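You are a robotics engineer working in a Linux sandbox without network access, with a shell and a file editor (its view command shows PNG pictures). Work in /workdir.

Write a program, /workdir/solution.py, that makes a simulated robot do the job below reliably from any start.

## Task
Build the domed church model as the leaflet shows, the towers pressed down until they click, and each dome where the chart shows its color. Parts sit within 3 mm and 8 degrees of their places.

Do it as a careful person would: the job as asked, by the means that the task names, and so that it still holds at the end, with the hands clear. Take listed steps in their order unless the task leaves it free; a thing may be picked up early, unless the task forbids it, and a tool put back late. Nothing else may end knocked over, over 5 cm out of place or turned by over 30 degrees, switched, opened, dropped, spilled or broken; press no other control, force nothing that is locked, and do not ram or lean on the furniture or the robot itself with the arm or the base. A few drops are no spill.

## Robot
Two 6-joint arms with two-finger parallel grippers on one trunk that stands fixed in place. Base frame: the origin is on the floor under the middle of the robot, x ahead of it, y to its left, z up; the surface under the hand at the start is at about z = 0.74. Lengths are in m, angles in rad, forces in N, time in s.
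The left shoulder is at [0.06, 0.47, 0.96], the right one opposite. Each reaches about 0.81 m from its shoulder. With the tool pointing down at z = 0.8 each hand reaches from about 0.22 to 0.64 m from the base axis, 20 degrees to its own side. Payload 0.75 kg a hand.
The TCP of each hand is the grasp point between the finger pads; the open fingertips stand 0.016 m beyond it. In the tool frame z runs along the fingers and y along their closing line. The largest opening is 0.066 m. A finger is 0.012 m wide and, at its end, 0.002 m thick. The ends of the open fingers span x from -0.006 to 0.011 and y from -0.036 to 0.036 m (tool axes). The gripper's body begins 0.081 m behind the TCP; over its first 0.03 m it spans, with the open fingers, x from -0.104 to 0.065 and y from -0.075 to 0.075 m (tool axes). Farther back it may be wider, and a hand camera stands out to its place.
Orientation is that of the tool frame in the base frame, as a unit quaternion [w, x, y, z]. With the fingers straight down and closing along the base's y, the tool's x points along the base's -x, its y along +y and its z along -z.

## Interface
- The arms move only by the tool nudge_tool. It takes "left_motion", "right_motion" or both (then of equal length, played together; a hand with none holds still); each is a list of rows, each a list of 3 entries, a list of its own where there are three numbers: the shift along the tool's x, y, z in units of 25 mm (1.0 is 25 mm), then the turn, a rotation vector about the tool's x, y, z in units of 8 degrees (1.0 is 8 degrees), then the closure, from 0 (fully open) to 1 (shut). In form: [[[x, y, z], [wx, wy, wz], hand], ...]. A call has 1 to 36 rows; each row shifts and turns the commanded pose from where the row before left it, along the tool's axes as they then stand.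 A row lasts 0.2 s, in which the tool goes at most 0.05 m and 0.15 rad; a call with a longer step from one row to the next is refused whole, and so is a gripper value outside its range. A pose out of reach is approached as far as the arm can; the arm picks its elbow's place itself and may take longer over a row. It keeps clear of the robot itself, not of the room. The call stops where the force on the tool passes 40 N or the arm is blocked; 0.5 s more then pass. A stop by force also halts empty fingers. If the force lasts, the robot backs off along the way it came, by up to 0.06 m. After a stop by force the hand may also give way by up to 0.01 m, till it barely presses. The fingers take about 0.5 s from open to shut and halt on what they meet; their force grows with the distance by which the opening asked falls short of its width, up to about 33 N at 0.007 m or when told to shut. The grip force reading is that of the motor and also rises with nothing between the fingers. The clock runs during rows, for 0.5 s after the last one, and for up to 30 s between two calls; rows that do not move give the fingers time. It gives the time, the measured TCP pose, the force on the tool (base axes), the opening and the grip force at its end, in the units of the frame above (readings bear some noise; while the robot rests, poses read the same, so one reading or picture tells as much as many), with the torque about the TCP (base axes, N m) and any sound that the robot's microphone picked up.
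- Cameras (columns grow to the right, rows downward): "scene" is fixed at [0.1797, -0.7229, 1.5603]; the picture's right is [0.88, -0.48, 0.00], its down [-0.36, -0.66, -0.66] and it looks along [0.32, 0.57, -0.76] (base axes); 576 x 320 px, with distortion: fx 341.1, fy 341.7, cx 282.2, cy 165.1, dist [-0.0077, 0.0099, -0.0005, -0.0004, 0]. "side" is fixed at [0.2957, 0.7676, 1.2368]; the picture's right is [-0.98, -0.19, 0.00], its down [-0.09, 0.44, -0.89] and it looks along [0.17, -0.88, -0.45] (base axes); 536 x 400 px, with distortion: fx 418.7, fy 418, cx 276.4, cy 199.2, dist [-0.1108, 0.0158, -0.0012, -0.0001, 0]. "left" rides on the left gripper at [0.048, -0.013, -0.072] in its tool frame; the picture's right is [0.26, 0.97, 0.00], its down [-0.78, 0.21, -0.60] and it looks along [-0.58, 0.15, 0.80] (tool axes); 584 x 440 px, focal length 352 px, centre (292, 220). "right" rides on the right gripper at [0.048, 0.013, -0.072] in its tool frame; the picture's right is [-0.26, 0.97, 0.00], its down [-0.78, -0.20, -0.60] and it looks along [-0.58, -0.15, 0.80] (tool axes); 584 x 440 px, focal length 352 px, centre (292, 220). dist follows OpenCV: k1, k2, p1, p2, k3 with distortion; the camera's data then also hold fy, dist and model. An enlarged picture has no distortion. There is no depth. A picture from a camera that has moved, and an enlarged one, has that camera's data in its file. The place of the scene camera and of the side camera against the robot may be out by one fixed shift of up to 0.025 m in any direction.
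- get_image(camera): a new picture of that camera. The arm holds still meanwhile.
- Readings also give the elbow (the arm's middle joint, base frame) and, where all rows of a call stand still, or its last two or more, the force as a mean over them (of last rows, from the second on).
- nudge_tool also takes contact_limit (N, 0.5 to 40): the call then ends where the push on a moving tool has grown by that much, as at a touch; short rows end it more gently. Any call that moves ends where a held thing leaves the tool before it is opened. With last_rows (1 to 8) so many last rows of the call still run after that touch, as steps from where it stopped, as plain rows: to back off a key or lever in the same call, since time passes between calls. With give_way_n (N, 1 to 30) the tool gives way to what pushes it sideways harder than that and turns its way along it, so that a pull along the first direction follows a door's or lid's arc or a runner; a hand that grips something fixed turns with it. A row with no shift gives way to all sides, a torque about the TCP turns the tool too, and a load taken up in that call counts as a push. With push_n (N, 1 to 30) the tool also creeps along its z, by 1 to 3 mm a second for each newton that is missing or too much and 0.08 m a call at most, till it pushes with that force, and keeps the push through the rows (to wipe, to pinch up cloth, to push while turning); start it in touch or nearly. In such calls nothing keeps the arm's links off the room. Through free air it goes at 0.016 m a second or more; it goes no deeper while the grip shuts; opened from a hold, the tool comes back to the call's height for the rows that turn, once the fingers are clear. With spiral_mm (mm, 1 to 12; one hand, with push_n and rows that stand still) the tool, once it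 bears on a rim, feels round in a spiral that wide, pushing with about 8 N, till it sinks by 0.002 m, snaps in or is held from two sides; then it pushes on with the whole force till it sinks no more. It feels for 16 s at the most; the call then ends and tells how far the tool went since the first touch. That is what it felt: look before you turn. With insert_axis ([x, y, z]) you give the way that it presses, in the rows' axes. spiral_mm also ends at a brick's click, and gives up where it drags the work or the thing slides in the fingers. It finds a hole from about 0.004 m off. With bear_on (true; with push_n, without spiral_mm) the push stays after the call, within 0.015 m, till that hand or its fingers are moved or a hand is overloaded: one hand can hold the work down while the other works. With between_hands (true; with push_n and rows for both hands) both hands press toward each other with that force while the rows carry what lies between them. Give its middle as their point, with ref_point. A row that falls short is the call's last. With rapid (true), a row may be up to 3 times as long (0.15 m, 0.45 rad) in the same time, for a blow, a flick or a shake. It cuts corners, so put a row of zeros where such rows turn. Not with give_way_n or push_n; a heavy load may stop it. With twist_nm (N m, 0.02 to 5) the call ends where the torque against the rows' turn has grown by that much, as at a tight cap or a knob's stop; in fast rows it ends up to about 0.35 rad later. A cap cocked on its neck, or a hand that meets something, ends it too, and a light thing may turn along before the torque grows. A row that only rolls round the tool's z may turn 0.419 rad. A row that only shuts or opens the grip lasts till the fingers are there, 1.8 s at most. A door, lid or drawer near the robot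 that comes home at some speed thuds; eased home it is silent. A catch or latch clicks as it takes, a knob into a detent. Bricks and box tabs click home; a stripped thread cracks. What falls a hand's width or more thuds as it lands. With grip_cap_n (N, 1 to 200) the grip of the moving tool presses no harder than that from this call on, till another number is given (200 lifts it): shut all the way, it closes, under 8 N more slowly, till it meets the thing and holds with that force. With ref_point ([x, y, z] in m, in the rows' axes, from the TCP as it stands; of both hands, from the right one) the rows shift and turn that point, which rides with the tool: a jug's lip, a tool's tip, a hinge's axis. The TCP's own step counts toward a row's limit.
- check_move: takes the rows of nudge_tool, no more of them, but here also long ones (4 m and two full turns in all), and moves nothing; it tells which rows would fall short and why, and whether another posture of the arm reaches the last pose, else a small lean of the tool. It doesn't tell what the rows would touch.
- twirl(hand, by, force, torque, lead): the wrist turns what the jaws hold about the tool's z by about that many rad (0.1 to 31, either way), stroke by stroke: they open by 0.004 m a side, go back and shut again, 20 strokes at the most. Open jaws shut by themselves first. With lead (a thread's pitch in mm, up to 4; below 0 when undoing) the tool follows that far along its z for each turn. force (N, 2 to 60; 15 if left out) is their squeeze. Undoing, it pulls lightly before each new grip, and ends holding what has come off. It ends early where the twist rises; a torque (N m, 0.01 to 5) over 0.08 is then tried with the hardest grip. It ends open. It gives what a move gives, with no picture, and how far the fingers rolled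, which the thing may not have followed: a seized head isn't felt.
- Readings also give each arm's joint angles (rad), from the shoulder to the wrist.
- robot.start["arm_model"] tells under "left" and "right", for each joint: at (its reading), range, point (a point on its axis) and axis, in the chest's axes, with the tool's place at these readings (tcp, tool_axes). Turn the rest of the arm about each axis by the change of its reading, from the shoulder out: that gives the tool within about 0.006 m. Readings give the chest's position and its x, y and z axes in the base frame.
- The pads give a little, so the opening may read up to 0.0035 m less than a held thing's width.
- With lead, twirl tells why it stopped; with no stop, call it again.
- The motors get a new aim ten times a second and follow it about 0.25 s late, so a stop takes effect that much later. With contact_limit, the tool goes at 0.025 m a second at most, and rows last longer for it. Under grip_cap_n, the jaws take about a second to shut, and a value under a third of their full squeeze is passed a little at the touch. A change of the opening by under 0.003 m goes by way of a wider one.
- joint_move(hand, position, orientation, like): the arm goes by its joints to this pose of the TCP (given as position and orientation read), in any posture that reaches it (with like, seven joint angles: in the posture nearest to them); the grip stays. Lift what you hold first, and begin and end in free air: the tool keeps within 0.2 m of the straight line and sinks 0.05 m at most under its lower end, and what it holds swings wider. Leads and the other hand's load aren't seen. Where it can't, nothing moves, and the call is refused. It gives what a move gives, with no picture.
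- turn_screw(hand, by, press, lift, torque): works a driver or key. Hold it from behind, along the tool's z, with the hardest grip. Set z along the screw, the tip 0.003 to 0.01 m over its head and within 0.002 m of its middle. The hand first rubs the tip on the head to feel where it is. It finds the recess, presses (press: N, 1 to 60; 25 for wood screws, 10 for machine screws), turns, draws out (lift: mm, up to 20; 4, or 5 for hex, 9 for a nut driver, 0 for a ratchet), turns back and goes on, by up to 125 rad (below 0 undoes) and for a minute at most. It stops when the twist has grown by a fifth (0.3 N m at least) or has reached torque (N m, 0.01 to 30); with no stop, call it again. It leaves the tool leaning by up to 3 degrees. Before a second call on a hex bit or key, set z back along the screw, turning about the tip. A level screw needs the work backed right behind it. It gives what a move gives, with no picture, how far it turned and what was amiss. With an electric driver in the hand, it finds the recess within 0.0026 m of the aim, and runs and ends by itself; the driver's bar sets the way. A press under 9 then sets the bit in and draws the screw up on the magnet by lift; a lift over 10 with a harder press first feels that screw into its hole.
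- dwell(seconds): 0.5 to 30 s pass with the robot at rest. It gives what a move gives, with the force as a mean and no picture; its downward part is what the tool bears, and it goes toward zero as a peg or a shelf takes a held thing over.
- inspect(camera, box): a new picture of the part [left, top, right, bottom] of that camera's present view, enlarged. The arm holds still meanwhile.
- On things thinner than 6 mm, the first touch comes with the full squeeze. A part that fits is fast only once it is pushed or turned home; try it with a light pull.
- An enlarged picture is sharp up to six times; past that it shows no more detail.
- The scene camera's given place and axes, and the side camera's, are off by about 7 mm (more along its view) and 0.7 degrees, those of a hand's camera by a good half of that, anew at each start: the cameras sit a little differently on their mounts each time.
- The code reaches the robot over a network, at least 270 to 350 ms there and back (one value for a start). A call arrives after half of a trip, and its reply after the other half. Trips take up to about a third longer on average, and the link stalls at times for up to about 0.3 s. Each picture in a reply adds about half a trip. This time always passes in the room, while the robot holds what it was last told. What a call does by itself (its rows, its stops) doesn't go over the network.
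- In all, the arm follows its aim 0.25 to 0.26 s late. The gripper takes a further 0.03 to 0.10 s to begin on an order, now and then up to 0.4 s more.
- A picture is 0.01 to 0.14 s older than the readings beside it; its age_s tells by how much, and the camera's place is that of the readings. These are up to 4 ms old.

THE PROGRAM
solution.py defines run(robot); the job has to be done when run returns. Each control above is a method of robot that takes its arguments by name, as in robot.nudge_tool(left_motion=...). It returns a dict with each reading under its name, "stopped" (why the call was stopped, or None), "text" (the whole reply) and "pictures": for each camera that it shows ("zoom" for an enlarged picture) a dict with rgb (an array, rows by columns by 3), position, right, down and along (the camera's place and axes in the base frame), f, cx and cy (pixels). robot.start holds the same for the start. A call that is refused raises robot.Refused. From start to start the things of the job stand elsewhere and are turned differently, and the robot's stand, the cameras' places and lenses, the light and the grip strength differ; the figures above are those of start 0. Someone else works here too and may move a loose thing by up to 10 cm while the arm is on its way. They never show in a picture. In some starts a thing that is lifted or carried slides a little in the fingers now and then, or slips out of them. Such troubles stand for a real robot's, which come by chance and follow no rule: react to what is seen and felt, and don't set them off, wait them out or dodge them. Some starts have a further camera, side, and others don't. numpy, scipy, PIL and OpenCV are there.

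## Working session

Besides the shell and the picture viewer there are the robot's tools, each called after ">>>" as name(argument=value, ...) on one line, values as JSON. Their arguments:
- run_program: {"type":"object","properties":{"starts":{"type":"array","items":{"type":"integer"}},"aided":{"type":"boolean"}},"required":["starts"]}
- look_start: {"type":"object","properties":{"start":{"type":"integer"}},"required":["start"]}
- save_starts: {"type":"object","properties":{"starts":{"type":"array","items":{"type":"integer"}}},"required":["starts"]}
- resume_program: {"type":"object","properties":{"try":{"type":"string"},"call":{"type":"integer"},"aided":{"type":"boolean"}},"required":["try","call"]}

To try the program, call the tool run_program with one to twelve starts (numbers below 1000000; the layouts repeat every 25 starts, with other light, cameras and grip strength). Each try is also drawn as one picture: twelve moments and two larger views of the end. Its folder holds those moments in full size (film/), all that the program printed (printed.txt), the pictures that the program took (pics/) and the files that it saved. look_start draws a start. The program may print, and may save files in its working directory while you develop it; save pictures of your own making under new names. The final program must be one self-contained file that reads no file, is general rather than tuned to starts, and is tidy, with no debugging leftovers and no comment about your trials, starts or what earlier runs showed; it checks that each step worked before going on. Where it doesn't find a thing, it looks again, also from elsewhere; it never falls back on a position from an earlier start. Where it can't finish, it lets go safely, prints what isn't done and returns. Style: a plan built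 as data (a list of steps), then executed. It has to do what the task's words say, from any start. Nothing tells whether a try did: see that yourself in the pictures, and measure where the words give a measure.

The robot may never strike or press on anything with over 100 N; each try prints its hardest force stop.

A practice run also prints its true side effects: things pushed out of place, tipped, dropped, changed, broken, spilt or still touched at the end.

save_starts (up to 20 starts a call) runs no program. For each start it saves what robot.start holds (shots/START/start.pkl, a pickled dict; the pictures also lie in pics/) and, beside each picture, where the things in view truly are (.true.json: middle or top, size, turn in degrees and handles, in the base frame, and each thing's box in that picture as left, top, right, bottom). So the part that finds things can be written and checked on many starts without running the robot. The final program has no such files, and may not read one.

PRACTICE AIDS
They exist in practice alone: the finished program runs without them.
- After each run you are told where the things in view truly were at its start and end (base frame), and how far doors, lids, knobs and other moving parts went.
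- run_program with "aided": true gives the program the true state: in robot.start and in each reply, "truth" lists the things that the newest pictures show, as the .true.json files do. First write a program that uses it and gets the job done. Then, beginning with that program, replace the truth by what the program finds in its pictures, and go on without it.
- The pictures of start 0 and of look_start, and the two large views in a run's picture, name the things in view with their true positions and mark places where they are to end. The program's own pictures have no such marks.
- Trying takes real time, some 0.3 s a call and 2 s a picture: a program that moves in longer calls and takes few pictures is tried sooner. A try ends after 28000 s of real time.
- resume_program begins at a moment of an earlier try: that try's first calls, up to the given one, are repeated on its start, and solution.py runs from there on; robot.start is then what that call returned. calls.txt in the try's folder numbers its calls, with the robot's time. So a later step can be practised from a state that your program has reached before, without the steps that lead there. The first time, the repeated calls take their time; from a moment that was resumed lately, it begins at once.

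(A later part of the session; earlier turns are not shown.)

>>> run_program(starts=[120,121,122,123,124,125,127,128,134,143], aided=false)

```text
start 120: the program ran to its end; ended at 2743 s after 1326 calls; force stops 0; side effects: none; picture: runs/046_start120/film.png
truly, at the start (base frame, m): church model base middle [0.585, -0.099, 0.763], turned 91.0 degrees; small dome middle [0.439, -0.432, 0.766], turned -109.0 degrees; small dome middle [0.626, 0.248, 0.766], turned -134.0 degrees; small dome middle [0.4, -0.38, 0.766], turned -93.0 degrees; small dome middle [0.351, -0.013, 0.766], turned -17.0 degrees; large dome middle [0.576, 0.07, 0.77], turned -94.0 degrees; large dome middle [0.336, -0.143, 0.77], turned 162.0 degrees; large dome middle [0.425, 0.113, 0.77], turned -65.0 degrees; large dome middle [0.317, -0.442, 0.77], turned -145.0 degrees; tent spire middle [0.409, -0.324, 0.773], turned -77.0 degrees; top dome middle [0.676, -0.284, 0.763], turned -25.0 degrees; model tree middle [0.544, 0.13, 0.762], turned -7.0 degrees; short tower middle [0.401, -0.117, 0.767], turned 55.0 degrees; short tower middle [0.552, -0.366, 0.767], turned 103.0 degrees; short tower middle [0.42, 0.035, 0.767], turned -34.0 degrees; short tower middle [0.58, -0.434, 0.767], turned -53.0 degrees
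truly, at the end (base frame, m): church model base middle [0.585, -0.099, 0.763], turned 91.0 degrees; small dome middle [0.508, -0.153, 0.846], turned -68.0 degrees; small dome middle [0.505, -0.013, 0.846], turned -159.0 degrees; small dome middle [0.648, -0.15, 0.846], turned -96.0 degrees; small dome middle [0.645, -0.01, 0.846], turned 21.0 degrees; large dome middle [0.506, -0.083, 0.872], turned -148.0 degrees; large dome middle [0.578, -0.152, 0.872], turned 153.0 degrees; large dome middle [0.574, -0.012, 0.872], turned -88.0 degrees; large dome middle [0.646, -0.08, 0.872], turned -167.0 degrees; tent spire middle [0.576, -0.081, 0.892], turned -45.0 degrees; top dome middle [0.577, -0.081, 0.939], turned 1.0 degrees; model tree middle [0.679, -0.201, 0.776], turned -54.0 degrees; short tower middle [0.508, -0.153, 0.802], turned 47.0 degrees; short tower middle [0.645, -0.01, 0.802], turned -179.0 degrees; short tower middle [0.648, -0.15, 0.802], turned -89.0 degrees; short tower middle [0.505, -0.013, 0.802], turned 1.0 degrees
The model is built.

start 121: the program ran to its end; ended at 2728 s after 1344 calls; force stops 0; side effects: none; picture: runs/046_start121/film.png
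truly, at the start (base frame, m): church model base middle [0.517, -0.061, 0.763], turned -90.0 degrees; small dome middle [0.411, -0.367, 0.766], turned 124.0 degrees; small dome middle [0.582, 0.303, 0.766], turned -175.0 degrees; small dome middle [0.331, -0.279, 0.766], turned -26.0 degrees; small dome middle [0.533, 0.252, 0.766], turned 142.0 degrees; large dome middle [0.359, 0.201, 0.77], turned 180.0 degrees; large dome middle [0.687, -0.39, 0.77], turned 153.0 degrees; large dome middle [0.323, -0.179, 0.77], turned -49.0 degrees; large dome middle [0.622, -0.416, 0.77], turned 149.0 degrees; tent spire middle [0.538, -0.449, 0.773], turned -75.0 degrees; top dome middle [0.672, -0.231, 0.763], turned -73.0 degrees; model tree middle [0.669, 0.252, 0.762], turned -159.0 degrees; short tower middle [0.34, -0.002, 0.767], turned 166.0 degrees; short tower middle [0.452, -0.274, 0.767], turned 164.0 degrees; short tower middle [0.502, 0.125, 0.767], turned -56.0 degrees; short tower middle [0.683, -0.139, 0.767], turned 52.0 degrees
truly, at the end (base frame, m): church model base middle [0.516, -0.061, 0.763], turned -90.0 degrees; small dome middle [0.595, -0.008, 0.846], turned 101.0 degrees; small dome middle [0.595, -0.148, 0.846], turned 101.0 degrees; small dome middle [0.455, -0.008, 0.846], turned -22.0 degrees; small dome middle [0.455, -0.148, 0.846], turned 65.0 degrees; large dome middle [0.595, -0.078, 0.872], turned 142.0 degrees; large dome middle [0.525, -0.008, 0.872], turned -158.0 degrees; large dome middle [0.525, -0.148, 0.872], turned -60.0 degrees; large dome middle [0.455, -0.078, 0.872], turned -161.0 degrees; tent spire middle [0.525, -0.078, 0.892], turned -45.0 degrees; top dome middle [0.525, -0.078, 0.939], turned -65.0 degrees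; model tree middle [0.425, 0.044, 0.776], turned 171.0 degrees; short tower middle [0.595, -0.148, 0.802], turned 135.0 degrees; short tower middle [0.455, -0.148, 0.802], turned 135.0 degrees; short tower middle [0.455, -0.008, 0.802], turned -135.0 degrees; short tower middle [0.595, -0.008, 0.802], turned 45.0 degrees
Setback: the tree is not where it was
The model is built.

start 122: the program ran to its end; ended at 2704 s after 1287 calls; force stops 0; side effects: none; picture: runs/046_start122/film.png
truly, at the start (base frame, m): church model base middle [0.479, -0.009, 0.763], turned -87.0 degrees; small dome middle [0.459, -0.385, 0.766], turned 145.0 degrees; small dome middle [0.339, 0.171, 0.766], turned -58.0 degrees; small dome middle [0.661, -0.175, 0.766], turned 139.0 degrees; small dome middle [0.43, 0.306, 0.766], turned 82.0 degrees; large dome middle [0.517, 0.437, 0.77], turned 145.0 degrees; large dome middle [0.305, 0.005, 0.77], turned 72.0 degrees; large dome middle [0.548, 0.177, 0.77], turned -52.0 degrees; large dome middle [0.623, -0.316, 0.77], turned -127.0 degrees; tent spire middle [0.375, -0.246, 0.773], turned 41.0 degrees; top dome middle [0.431, -0.275, 0.763], turned 158.0 degrees; model tree middle [0.408, 0.388, 0.762], turned 161.0 degrees; short tower middle [0.636, 0.159, 0.767], turned 176.0 degrees; short tower middle [0.535, -0.291, 0.767], turned -16.0 degrees; short tower middle [0.547, 0.31, 0.767], turned -86.0 degrees; short tower middle [0.399, -0.336, 0.767], turned -110.0 degrees
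truly, at the end (base frame, m): church model base middle [0.479, -0.009, 0.763], turned -87.0 degrees; small dome middle [0.555, 0.047, 0.846], turned -152.0 degrees; small dome middle [0.562, -0.092, 0.846], turned -92.0 degrees; small dome middle [0.415, 0.041, 0.846], turned 165.0 degrees; small dome middle [0.422, -0.099, 0.846], turned 18.0 degrees; large dome middle [0.558, -0.023, 0.872], turned 122.0 degrees; large dome middle [0.485, 0.044, 0.872], turned 80.0 degrees; large dome middle [0.491, -0.096, 0.872], turned -106.0 degrees; large dome middle [0.419, -0.029, 0.872], turned -85.0 degrees; tent spire middle [0.488, -0.026, 0.892], turned 47.0 degrees; top dome middle [0.488, -0.026, 0.939], turned 150.0 degrees; model tree middle [0.383, 0.091, 0.776], turned 124.0 degrees; short tower middle [0.555, 0.047, 0.802], turned -177.0 degrees; short tower middle [0.562, -0.093, 0.802], turned 48.0 degrees; short tower middle [0.415, 0.041, 0.802], turned -132.0 degrees; short tower middle [0.422, -0.099, 0.802], turned -87.0 degrees
Setback: stopped in row 17 (left hand): the held thing left the tool; the commanded pose is now the measured one
The model is built.

start 123: the program ran to its end; ended at 2230 s after 1148 calls; force stops 0; side effects: none; picture: runs/046_start123/film.png
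truly, at the start (base frame, m): church model base middle [0.467, 0.039, 0.763], turned -90.0 degrees; small dome middle [0.277, -0.236, 0.766], turned -145.0 degrees; small dome middle [0.309, -0.008, 0.766], turned -27.0 degrees; small dome middle [0.611, -0.131, 0.766], turned 110.0 degrees; small dome middle [0.36, 0.381, 0.766], turned 145.0 degrees; large dome middle [0.585, 0.249, 0.77], turned -3.0 degrees; large dome middle [0.406, -0.153, 0.77], turned -140.0 degrees; large dome middle [0.609, 0.395, 0.77], turned 180.0 degrees; large dome middle [0.339, -0.363, 0.77], turned -11.0 degrees; tent spire middle [0.275, -0.132, 0.773], turned -5.0 degrees; top dome middle [0.614, -0.352, 0.763], turned -78.0 degrees; model tree middle [0.449, 0.401, 0.762], turned 172.0 degrees; short tower middle [0.534, 0.341, 0.767], turned 18.0 degrees; short tower middle [0.279, -0.314, 0.767], turned 75.0 degrees; short tower middle [0.298, 0.105, 0.767], turned -96.0 degrees; short tower middle [0.555, -0.163, 0.767], turned 134.0 degrees
truly, at the end (base frame, m): church model base middle [0.467, 0.04, 0.763], turned -90.0 degrees; small dome middle [0.545, 0.092, 0.846], turned -110.0 degrees; small dome middle [0.545, -0.048, 0.846], turned -46.0 degrees; small dome middle [0.405, 0.092, 0.846], turned 118.0 degrees; small dome middle [0.405, -0.048, 0.846], turned 71.0 degrees; large dome middle [0.545, 0.022, 0.872], turned -26.0 degrees; large dome middle [0.475, 0.092, 0.872], turned -71.0 degrees; large dome middle [0.475, -0.048, 0.872], turned 127.0 degrees; large dome middle [0.405, 0.022, 0.872], turned 54.0 degrees; tent spire middle [0.475, 0.022, 0.892], turned 0.0 degrees; top dome middle [0.475, 0.022, 0.939], turned -22.0 degrees; model tree middle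 [0.375, 0.144, 0.776], turned 122.0 degrees; short tower middle [0.545, 0.092, 0.802], turned 0.0 degrees; short tower middle [0.405, -0.048, 0.802], turned 90.0 degrees; short tower middle [0.405, 0.092, 0.802], turned -90.0 degrees; short tower middle [0.545, -0.048, 0.802], turned 135.0 degrees
The model is built.

start 124: the program ran to its end; ended at 3244 s after 1541 calls; force stops 0; side effects: none; picture: runs/046_start124/film.png
truly, at the start (base frame, m): church model base middle [0.517, -0.061, 0.763], turned -90.0 degrees; small dome middle [0.705, -0.142, 0.766], turned 144.0 degrees; small dome middle [0.519, 0.387, 0.766], turned 125.0 degrees; small dome middle [0.47, -0.256, 0.766], turned -31.0 degrees; small dome middle [0.413, -0.226, 0.766], turned -33.0 degrees; large dome middle [0.449, 0.342, 0.77], turned 135.0 degrees; large dome middle [0.317, -0.083, 0.77], turned 76.0 degrees; large dome middle [0.49, 0.177, 0.77], turned 170.0 degrees; large dome middle [0.337, 0.006, 0.77], turned 55.0 degrees; tent spire middle [0.41, -0.291, 0.773], turned -128.0 degrees; top dome middle [0.551, -0.29, 0.763], turned -95.0 degrees; model tree middle [0.403, 0.174, 0.762], turned 174.0 degrees; short tower middle [0.341, 0.079, 0.767], turned 18.0 degrees; short tower middle [0.504, -0.364, 0.767], turned -98.0 degrees; short tower middle [0.665, 0.049, 0.767], turned 2.0 degrees; short tower middle [0.527, -0.47, 0.767], turned -145.0 degrees
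truly, at the end (base frame, m): church model base middle [0.517, -0.06, 0.763], turned -90.0 degrees; small dome middle [0.595, -0.148, 0.846], turned 64.0 degrees; small dome middle [0.455, -0.008, 0.846], turned -28.0 degrees; small dome middle [0.456, -0.148, 0.846], turned -55.0 degrees; large dome middle [0.595, -0.078, 0.872], turned 58.0 degrees; large dome middle [0.525, -0.008, 0.872], turned 40.0 degrees; large dome middle [0.525, -0.148, 0.872], turned 124.0 degrees; large dome middle [0.455, -0.078, 0.872], turned 32.0 degrees; tent spire middle [0.525, -0.078, 0.892], turned -135.0 degrees; top dome middle [0.525, -0.078, 0.939], turned -73.0 degrees; model tree middle [0.425, 0.044, 0.776], turned 166.0 degrees; short tower middle [0.595, -0.148, 0.802], turned -45.0 degrees; short tower middle [0.455, -0.148, 0.802], turned -90.0 degrees; short tower middle [0.595, -0.008, 0.802], turned -45.0 degrees; short tower middle [0.455, -0.008, 0.802], turned -90.0 degrees; tall tower middle [0.525, -0.148, 0.813], turned 180.0 degrees
Setback: stopped in row 1 (left hand): the held thing left the tool; the commanded pose is now the measured one
Setback: stopped in row 8 (left hand): the held thing left the tool; the commanded pose is now the measured one
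Setback: the purple dome is not where it was
The model is built.

start 125: the program ran to its end; ended at 2523 s after 1244 calls; force stops 0; side effects: none; picture: runs/046_start125/film.png
truly, at the start (base frame, m): church model base middle [0.461, -0.094, 0.763], turned -90.0 degrees; small dome middle [0.286, -0.046, 0.766], turned 122.0 degrees; small dome middle [0.639, 0.203, 0.766], turned 116.0 degrees; small dome middle [0.554, -0.365, 0.766], turned 155.0 degrees; small dome middle [0.295, -0.129, 0.766], turned 76.0 degrees; large dome middle [0.438, 0.321, 0.77], turned 10.0 degrees; large dome middle [0.645, -0.097, 0.77], turned 43.0 degrees; large dome middle [0.292, 0.085, 0.77], turned 83.0 degrees; large dome middle [0.429, -0.267, 0.77], turned 4.0 degrees; tent spire middle [0.331, -0.312, 0.773], turned -91.0 degrees; top dome middle [0.639, -0.266, 0.763], turned -56.0 degrees; model tree middle [0.37, 0.168, 0.762], turned 149.0 degrees; short tower middle [0.454, 0.15, 0.767], turned 17.0 degrees; short tower middle [0.27, -0.225, 0.767], turned 158.0 degrees; short tower middle [0.31, 0.008, 0.767], turned -88.0 degrees; short tower middle [0.509, -0.27, 0.767], turned 141.0 degrees
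truly, at the end (base frame, m): church model base middle [0.461, -0.094, 0.763], turned -90.0 degrees; small dome middle [0.539, -0.041, 0.846], turned 87.0 degrees; small dome middle [0.54, -0.181, 0.846], turned 61.0 degrees; small dome middle [0.399, -0.042, 0.846], turned -168.0 degrees; small dome middle [0.4, -0.182, 0.846], turned 52.0 degrees; large dome middle [0.539, -0.112, 0.872], turned -27.0 degrees; large dome middle [0.469, -0.042, 0.872], turned 76.0 degrees; large dome middle [0.47, -0.182, 0.872], turned 51.0 degrees; large dome middle [0.399, -0.113, 0.872], turned 101.0 degrees; tent spire middle [0.469, -0.112, 0.892], turned -90.0 degrees; top dome middle [0.469, -0.112, 0.939], turned -36.0 degrees; model tree middle [0.368, 0.009, 0.776], turned 141.0 degrees; short tower middle [0.399, -0.042, 0.802], turned 0.0 degrees; short tower middle [0.54, -0.181, 0.802], turned 135.0 degrees; short tower middle [0.4, -0.182, 0.802], turned -90.0 degrees; short tower middle [0.539, -0.041, 0.802], turned 135.0 degrees
Setback: the short tower is not where it was
The model is built.

start 127: the program ran to its end; ended at 2691 s after 1293 calls; force stops 0; side effects: none; picture: runs/046_start127/film.png
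truly, at the start (base frame, m): church model base middle [0.545, -0.072, 0.763], turned 93.0 degrees; small dome middle [0.672, -0.329, 0.766], turned 149.0 degrees; small dome middle [0.645, 0.161, 0.766], turned 55.0 degrees; small dome middle [0.423, -0.427, 0.766], turned -148.0 degrees; small dome middle [0.326, -0.008, 0.766], turned 76.0 degrees; large dome middle [0.503, 0.18, 0.77], turned -50.0 degrees; large dome middle [0.483, -0.271, 0.77], turned -39.0 degrees; large dome middle [0.346, 0.095, 0.77], turned 13.0 degrees; large dome middle [0.351, -0.253, 0.77], turned -71.0 degrees; tent spire middle [0.376, -0.331, 0.773], turned 17.0 degrees; top dome middle [0.289, -0.286, 0.763], turned 93.0 degrees; model tree middle [0.712, 0.221, 0.762], turned -16.0 degrees; short tower middle [0.565, 0.13, 0.767], turned -94.0 degrees; short tower middle [0.565, -0.277, 0.767], turned -180.0 degrees; short tower middle [0.454, 0.241, 0.767], turned 3.0 degrees; short tower middle [0.425, -0.28, 0.767], turned 88.0 degrees
truly, at the end (base frame, m): church model base middle [0.545, -0.072, 0.763], turned 93.0 degrees; small dome middle [0.469, -0.128, 0.846], turned 173.0 degrees; small dome middle [0.462, 0.011, 0.846], turned 29.0 degrees; small dome middle [0.609, -0.121, 0.846], turned -98.0 degrees; small dome middle [0.602, 0.019, 0.846], turned 70.0 degrees; large dome middle [0.465, -0.059, 0.872], turned -111.0 degrees; large dome middle [0.539, -0.124, 0.872], turned -27.0 degrees; large dome middle [0.532, 0.015, 0.872], turned 40.0 degrees; large dome middle [0.605, -0.051, 0.872], turned -44.0 degrees; tent spire middle [0.535, -0.055, 0.892], turned 47.0 degrees; top dome middle [0.535, -0.055, 0.939], turned 57.0 degrees; model tree middle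 [0.642, -0.171, 0.776], turned -82.0 degrees; short tower middle [0.462, 0.011, 0.802], turned -132.0 degrees; short tower middle [0.609, -0.121, 0.802], turned -177.0 degrees; short tower middle [0.602, 0.019, 0.802], turned 3.0 degrees; short tower middle [0.469, -0.128, 0.802], turned 93.0 degrees
The model is built.

start 128: the program ran to its end; ended at 2400 s after 1211 calls; force stops 0; side effects: none; picture: runs/046_start128/film.png
truly, at the start (base frame, m): church model base middle [0.514, -0.242, 0.763], turned 84.0 degrees; small dome middle [0.354, -0.477, 0.766], turned -119.0 degrees; small dome middle [0.632, -0.045, 0.766], turned 156.0 degrees; small dome middle [0.372, -0.617, 0.766], turned -14.0 degrees; small dome middle [0.483, 0.048, 0.766], turned -179.0 degrees; large dome middle [0.315, -0.139, 0.77], turned -94.0 degrees; large dome middle [0.71, -0.489, 0.77], turned -74.0 degrees; large dome middle [0.312, -0.038, 0.77], turned -92.0 degrees; large dome middle [0.687, -0.315, 0.77], turned -24.0 degrees; tent spire middle [0.475, -0.558, 0.773], turned 159.0 degrees; top dome middle [0.693, -0.437, 0.763], turned 92.0 degrees; model tree middle [0.398, 0.138, 0.762], turned -98.0 degrees; short tower middle [0.557, 0.063, 0.767], turned -112.0 degrees; short tower middle [0.329, -0.301, 0.767], turned -64.0 degrees; short tower middle [0.543, 0.14, 0.767], turned 79.0 degrees; short tower middle [0.38, -0.562, 0.767], turned -25.0 degrees
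truly, at the end (base frame, m): church model base middle [0.514, -0.242, 0.763], turned 84.0 degrees; small dome middle [0.431, -0.286, 0.846], turned -85.0 degrees; small dome middle [0.446, -0.147, 0.846], turned -170.0 degrees; small dome middle [0.57, -0.301, 0.846], turned 29.0 degrees; small dome middle [0.585, -0.162, 0.846], turned 154.0 degrees; large dome middle [0.438, -0.217, 0.872], turned -110.0 degrees; large dome middle [0.5, -0.294, 0.872], turned -85.0 degrees; large dome middle [0.516, -0.154, 0.872], turned -119.0 degrees; large dome middle [0.577, -0.231, 0.872], turned -21.0 degrees; tent spire middle [0.508, -0.224, 0.892], turned 173.0 degrees; top dome middle [0.507, -0.224, 0.939], turned 122.0 degrees; model tree middle [0.595, -0.356, 0.776], turned 91.0 degrees; short tower middle [0.431, -0.286, 0.802], turned -141.0 degrees; short tower middle [0.57, -0.301, 0.802], turned -96.0 degrees; short tower middle [0.585, -0.162, 0.802], turned -7.0 degrees; short tower middle [0.446, -0.147, 0.802], turned 39.0 degrees
The model is built.

start 134: the program ran to its end; ended at 2928 s after 1353 calls; force stops 0; side effects: none; picture: runs/046_start134/film.png
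truly, at the start (base frame, m): church model base middle [0.573, -0.011, 0.763], turned 177.0 degrees; small dome middle [0.364, -0.324, 0.766], turned -40.0 degrees; small dome middle [0.539, 0.313, 0.766], turned 156.0 degrees; small dome middle [0.638, -0.179, 0.766], turned -170.0 degrees; small dome middle [0.358, 0.053, 0.766], turned 44.0 degrees; large dome middle [0.435, 0.465, 0.77], turned 87.0 degrees; large dome middle [0.358, -0.223, 0.77], turned 37.0 degrees; large dome middle [0.321, 0.147, 0.77], turned -170.0 degrees; large dome middle [0.565, -0.369, 0.77], turned -25.0 degrees; tent spire middle [0.451, -0.27, 0.773], turned -143.0 degrees; top dome middle [0.698, -0.238, 0.763], turned 20.0 degrees; model tree middle [0.4, 0.317, 0.762], turned 160.0 degrees; short tower middle [0.379, 0.377, 0.767], turned 55.0 degrees; short tower middle [0.301, -0.112, 0.767], turned 75.0 degrees; short tower middle [0.694, 0.186, 0.767], turned 39.0 degrees; short tower middle [0.495, -0.173, 0.767], turned -47.0 degrees
truly, at the end (base frame, m): church model base middle [0.573, -0.011, 0.763], turned 177.0 degrees; small dome middle [0.62, -0.093, 0.846], turned -65.0 degrees; small dome middle [0.481, -0.084, 0.846], turned 90.0 degrees; small dome middle [0.629, 0.047, 0.846], turned -154.0 degrees; small dome middle [0.489, 0.055, 0.846], turned 52.0 degrees; large dome middle [0.551, -0.088, 0.872], turned -14.0 degrees; large dome middle [0.624, -0.023, 0.872], turned 10.0 degrees; large dome middle [0.485, -0.014, 0.872], turned 154.0 degrees; large dome middle [0.559, 0.051, 0.872], turned 42.0 degrees; tent spire middle [0.555, -0.019, 0.892], turned -139.0 degrees; top dome middle [0.555, -0.018, 0.939], turned 53.0 degrees; model tree middle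 [0.682, 0.074, 0.776], turned 164.0 degrees; short tower middle [0.489, 0.055, 0.802], turned 42.0 degrees; short tower middle [0.481, -0.084, 0.802], turned 87.0 degrees; short tower middle [0.629, 0.047, 0.802], turned 41.0 degrees; short tower middle [0.621, -0.093, 0.802], turned -49.0 degrees
Setback: the short tower is not where it was
The model is built.

start 143: the program ran to its end; ended at 2334 s after 1152 calls; force stops 0; side effects: none; picture: runs/046_start143/film.png
truly, at the start (base frame, m): church model base middle [0.51, -0.021, 0.763], turned 176.0 degrees; small dome middle [0.601, -0.381, 0.766], turned -24.0 degrees; small dome middle [0.279, 0.218, 0.766], turned 98.0 degrees; small dome middle [0.298, -0.14, 0.766], turned -138.0 degrees; small dome middle [0.537, 0.316, 0.766], turned 8.0 degrees; large dome middle [0.301, 0.02, 0.77], turned -82.0 degrees; large dome middle [0.457, -0.237, 0.77], turned -95.0 degrees; large dome middle [0.583, 0.37, 0.77], turned -78.0 degrees; large dome middle [0.276, -0.204, 0.77], turned 175.0 degrees; tent spire middle [0.537, -0.421, 0.773], turned -60.0 degrees; top dome middle [0.475, -0.386, 0.763], turned -130.0 degrees; model tree middle [0.324, 0.277, 0.762], turned 27.0 degrees; short tower middle [0.417, 0.184, 0.767], turned 119.0 degrees; short tower middle [0.377, -0.213, 0.767], turned 0.0 degrees; short tower middle [0.298, 0.133, 0.767], turned 96.0 degrees; short tower middle [0.394, -0.315, 0.767], turned -124.0 degrees
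truly, at the end (base frame, m): church model base middle [0.51, -0.021, 0.763], turned 176.0 degrees; small dome middle [0.558, -0.102, 0.846], turned -4.0 degrees; small dome middle [0.418, -0.093, 0.846], turned 71.0 degrees; small dome middle [0.567, 0.037, 0.846], turned -105.0 degrees; small dome middle [0.427, 0.046, 0.846], turned -28.0 degrees; large dome middle [0.488, -0.098, 0.872], turned -108.0 degrees; large dome middle [0.562, -0.032, 0.872], turned -67.0 degrees; large dome middle [0.422, -0.023, 0.872], turned -130.0 degrees; large dome middle [0.497, 0.042, 0.872], turned -162.0 degrees; tent spire middle [0.492, -0.028, 0.892], turned -4.0 degrees; top dome middle [0.492, -0.028, 0.939], turned -67.0 degrees; model tree middle [0.62, 0.064, 0.776], turned 31.0 degrees; short tower middle [0.567, 0.037, 0.802], turned 176.0 degrees; short tower middle [0.558, -0.102, 0.802], turned -4.0 degrees; short tower middle [0.427, 0.046, 0.802], turned 87.0 degrees; short tower middle [0.418, -0.093, 0.802], turned -93.0 degrees
The model is built.
```

```bash
cd /workdir; cat > /tmp/verify.py <<'E'
import numpy as np
# base x y yaw | small domes | large domes | spire, gold, tree | short towers (x y yaw); all z were read off as nominal
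D={
120:"585 -99 91|508 -153 505 -13 648 -150 645 -10|506 -83 578 -152 574 -12 646 -80|576 -81 577 -81 679 -201|508 -153 47 645 -10 -179 648 -150 -89 505 -13 1",
121:"516 -61 -90|595 -8 595 -148 455 -8 455 -148|595 -78 525 -8 525 -148 455 -78|525 -78 525 -78 425 44|595 -148 135 455 -148 135 455 -8 -135 595 -8 45",
122:"479 -9 -87|555 47 562 -92 415 41 422 -99|558 -23 485 44 491 -96 419 -29|488 -26 488 -26 383 91|555 47 -177 562 -93 48 415 41 -132 422 -99 -87",
123:"467 40 -90|545 92 545 -48 405 92 405 -48|545 22 475 92 475 -48 405 22|475 22 475 22 375 144|545 92 0 405 -48 90 405 92 -90 545 -48 135",
124:"517 -60 -90|nan nan 595 -148 455 -8 456 -148|595 -78 525 -8 525 -148 455 -78|525 -78 525 -78 425 44|595 -148 -45 455 -148 -90 595 -8 -45 455 -8 -90",
125:"461 -94 -90|539 -41 540 -181 399 -42 400 -182|539 -112 469 -42 470 -182 399 -113|469 -112 469 -112 368 9|399 -42 0 540 -181 135 400 -182 -90 539 -41 135",
127:"545 -72 93|469 -128 462 11 609 -121 602 19|465 -59 539 -124 532 15 605 -51|535 -55 535 -55 642 -171|462 11 -132 609 -121 -177 602 19 3 469 -128 93",
128:"514 -242 84|431 -286 446 -147 570 -301 585 -162|438 -217 500 -294 516 -154 577 -231|508 -224 507 -224 595 -356|431 -286 -141 570 -301 -96 585 -162 -7 446 -147 39",
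134:"573 -11 177|620 -93 481 -84 629 47 489 55|551 -88 624 -23 485 -14 559 51|555 -19 555 -18 682 74|489 55 42 481 -84 87 629 47 41 621 -93 -49",
143:"510 -21 176|558 -102 418 -93 567 37 427 46|488 -98 562 -32 422 -23 497 42|492 -28 492 -28 620 64|567 37 176 558 -102 -4 427 46 87 418 -93 -93"}
M=np.array([17.5,8.5]); g=lambda *cr:M+70*np.array(cr)
want=np.vstack([g((-1,1),(1,1),(-1,-1),(1,-1)),g((0,1),(-1,0),(1,0),(0,-1)),g((0,0),(0,0)),[[-104.5,-91.5]]])
for n,s in D.items():
    b,sm,lg,rest,tw=[np.array(p.split(),float) for p in s.split('|')]
    a=np.radians(b[2]); R=np.array([[np.cos(a),-np.sin(a)],[np.sin(a),np.cos(a)]])
    e=np.linalg.norm((np.r_[sm,lg,rest].reshape(-1,2)-b[:2])@R-want,axis=1); tw=tw.reshape(4,3)
    et=np.linalg.norm(((tw[:,:2]-b[:2])@R)[:,None]-want[:4],axis=2).min(1)
    print(n,'worst offset %.1f mm'%max(np.nanmax(e),et.max()),'worst tower turn %.0f deg'%np.abs((tw[:,2]-b[2]+22.5)%45-22.5).max())
E
python /tmp/verify.py; head -c 600 runs/046_start124/calls.txt; echo; for d in runs/046_start*; do echo -n "$d snaps $(grep -c snap $d/calls.txt) "; cmp -s $d/solution.py solution.py && echo same; done; python dev/endview.py 046
```

```text
120 worst offset 1.1 mm worst tower turn 1 deg
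121 worst offset 0.7 mm worst tower turn 0 deg
122 worst offset 1.1 mm worst tower turn 0 deg
123 worst offset 0.7 mm worst tower turn 0 deg
124 worst offset 0.7 mm worst tower turn 0 deg
125 worst offset 2.1 mm worst tower turn 0 deg
127 worst offset 0.9 mm worst tower turn 0 deg
128 worst offset 1.3 mm worst tower turn 1 deg
134 worst offset 1.6 mm worst tower turn 1 deg
143 worst offset 1.5 mm worst tower turn 1 deg
1 2.7 s nudge_tool
2 9.2 s nudge_tool
3 13.8 s nudge_tool
4 14.1 s get_image
5 19.8 s nudge_tool
6 20.1 s get_image
7 24.6 s nudge_tool
8 24.9 s get_image
9 28.9 s nudge_tool
10 29.3 s get_image
11 34.5 s nudge_tool
12 34.8 s get_image
13 39.7 s nudge_tool
14 40.0 s get_image
15 45.4 s nudge_tool
16 45.7 s get_image
17 52.0 s nudge_tool
18 52.4 s get_image
19 53.9 s nudge_tool
20 55.4 s nudge_tool
21 55.7 s get_image
22 61.9 s nudge_tool
23 62.2 s get_image
24 67.6 s nudge_tool
25 68.0 s get_image
26 72.7 s nudge_tool
27 73.0 s get_image
28 78.2 s nudge_tool
29 78.6 s get_image
30 82.6 s nudge
runs/046_start120 snaps 0 same
runs/046_start121 snaps 0 same
runs/046_start122 snaps 0 same
runs/046_start123 snaps 0 same
runs/046_start124 snaps 0 same
runs/046_start125 snaps 0 same
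runs/046_start127 snaps 0 same
runs/046_start128 snaps 0 same
runs/046_start134 snaps 0 same
runs/046_start143 snaps 0 same
```

View /workdir/pics/m.png

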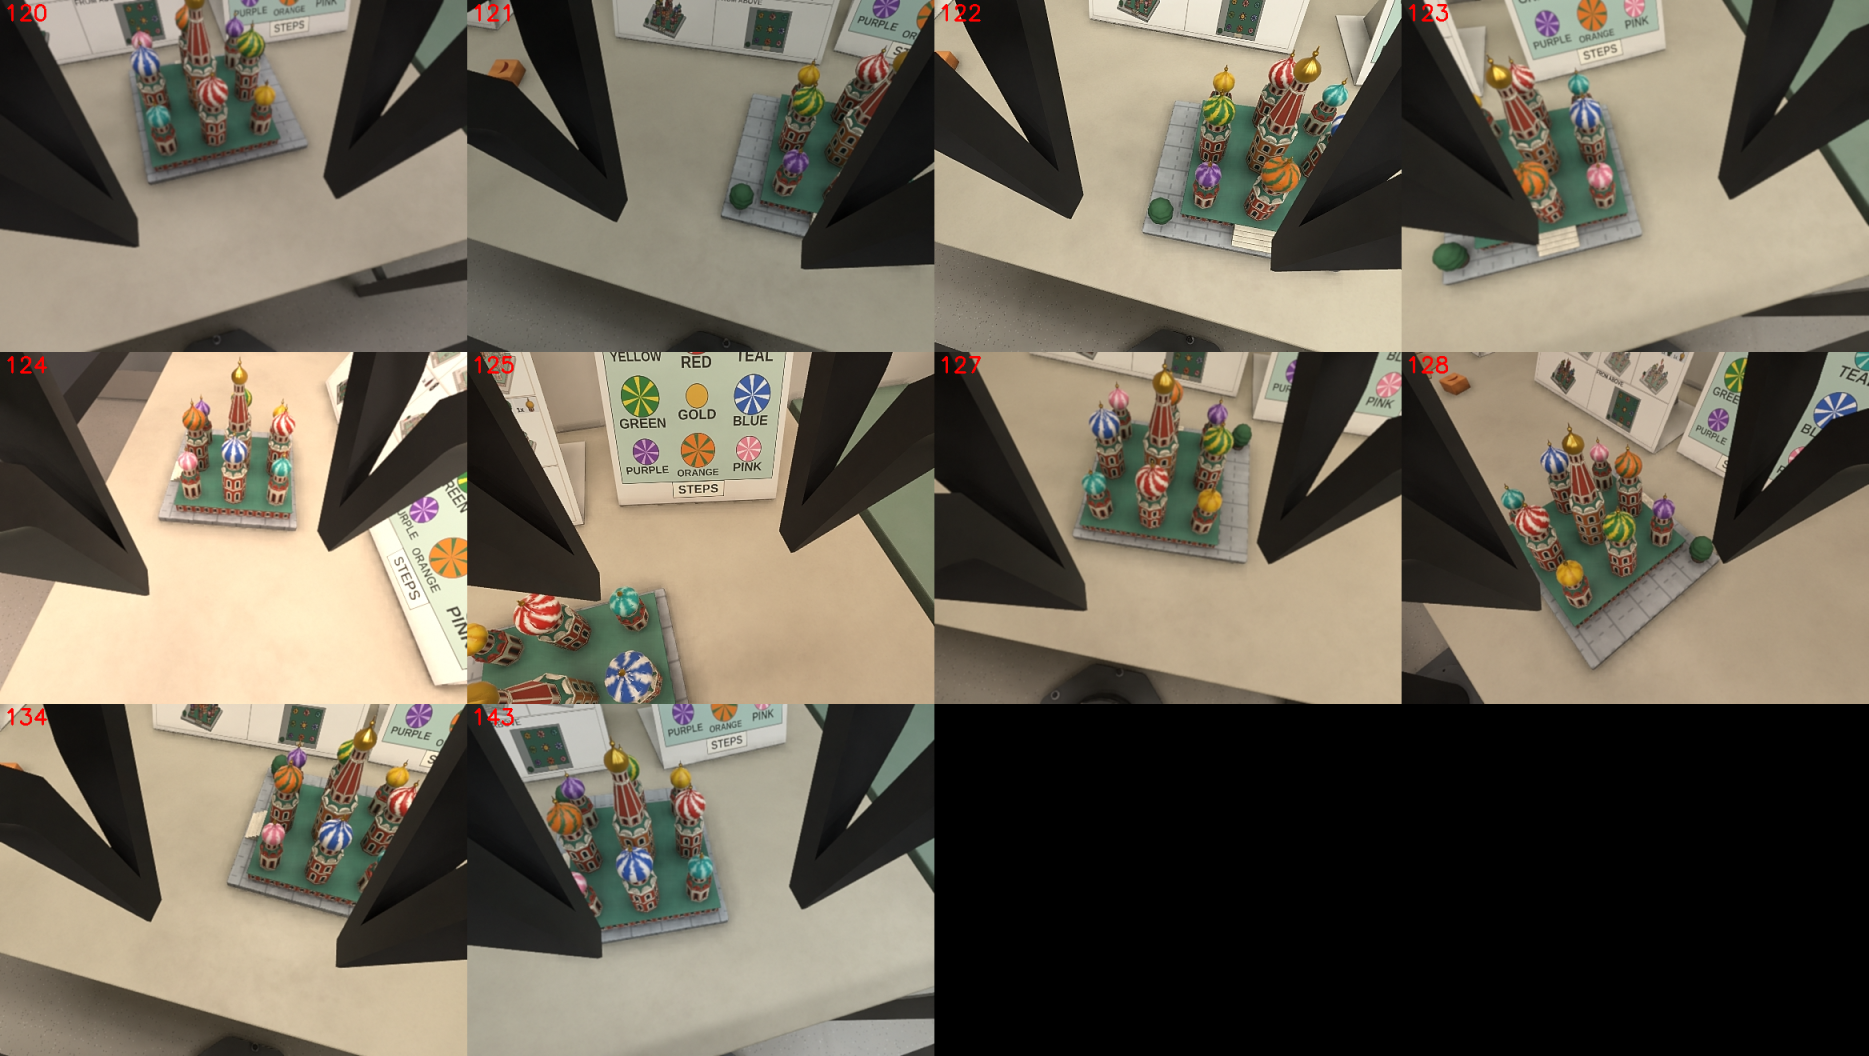

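```bash
cd /workdir; python - <<'E'
import glob,cv2,numpy as np
fs=sorted(glob.glob('/workdir/runs/046_start124/pics/*.png'),key=lambda f:int(f.split('/')[-1].split('_')[0]))[-16:]
ims=[cv2.resize(cv2.imread(f)[::-1,::-1],(584,440)) for f in [fs[i] for i in (0,1,2,5,13,14)]]
cv2.imwrite('/workdir/pics/m.png',np.vstack([np.hstack(ims[:3]),np.hstack(ims[3:])]))
E
md5sum solution.py; cat runs/046_start*/printed.txt | sort | uniq -c
```

```text
6e06b9dd2181a784cdaa7078ccfd1183  solution.py
      1 Setback: stopped in row 1 (left hand): the held thing left the tool; the commanded pose is now the measured one
      1 Setback: stopped in row 17 (left hand): the held thing left the tool; the commanded pose is now the measured one
      1 Setback: stopped in row 8 (left hand): the held thing left the tool; the commanded pose is now the measured one
      1 Setback: the purple dome is not where it was
      2 Setback: the short tower is not where it was
      1 Setback: the tree is not where it was
     10 The model is built.
```

View /workdir/pics/m.png

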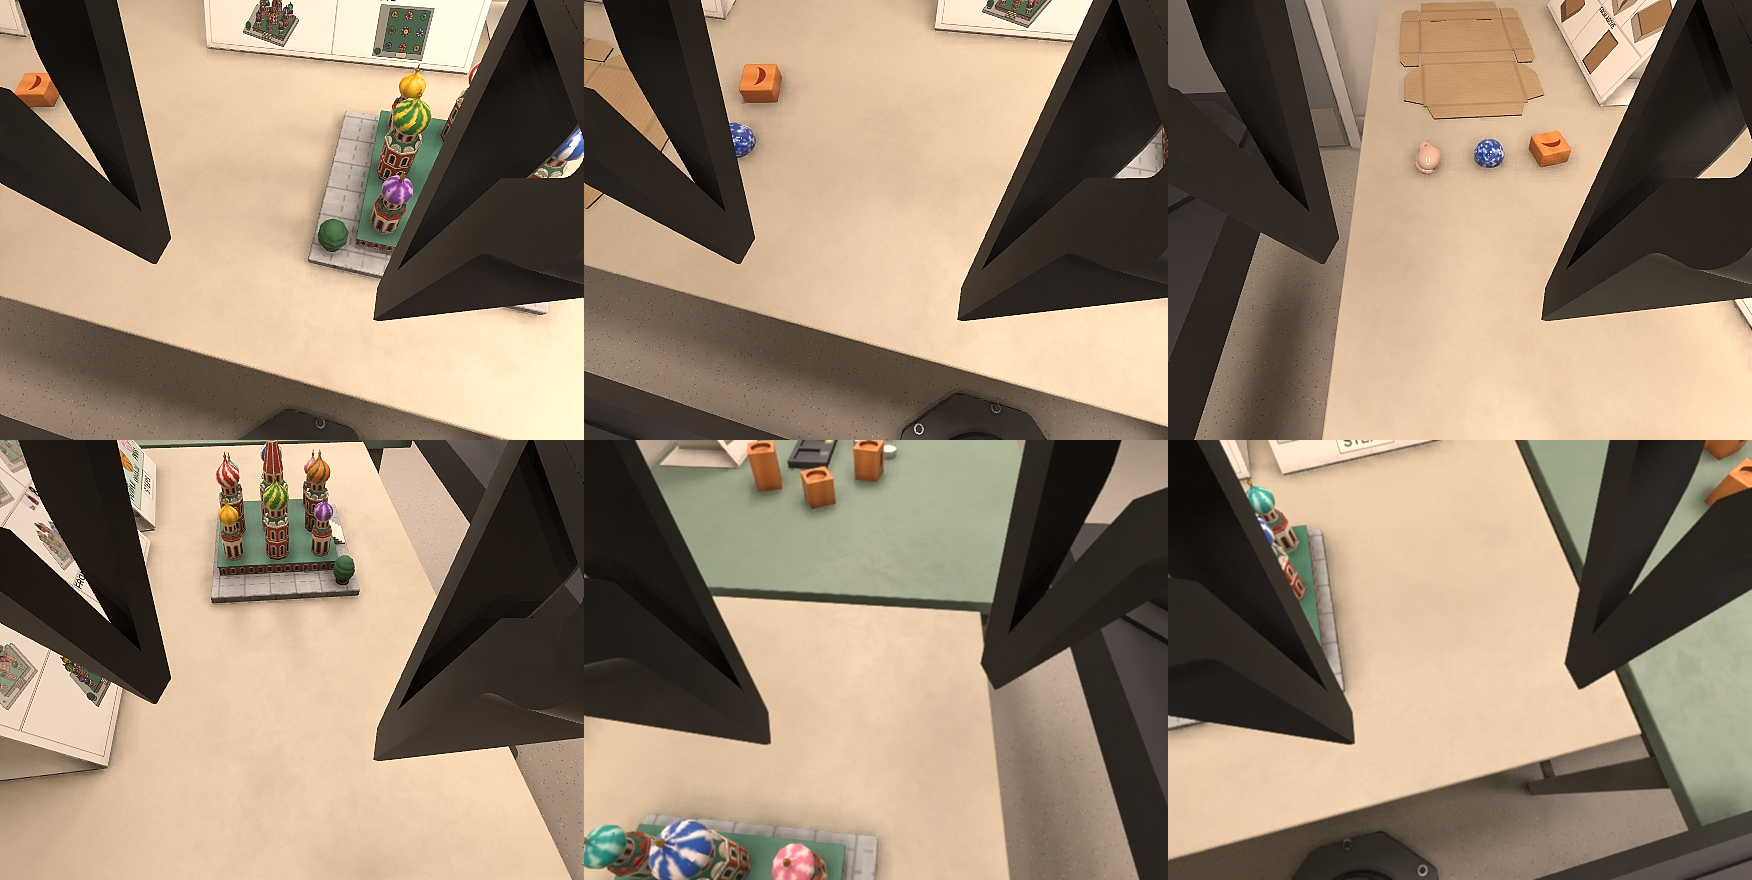

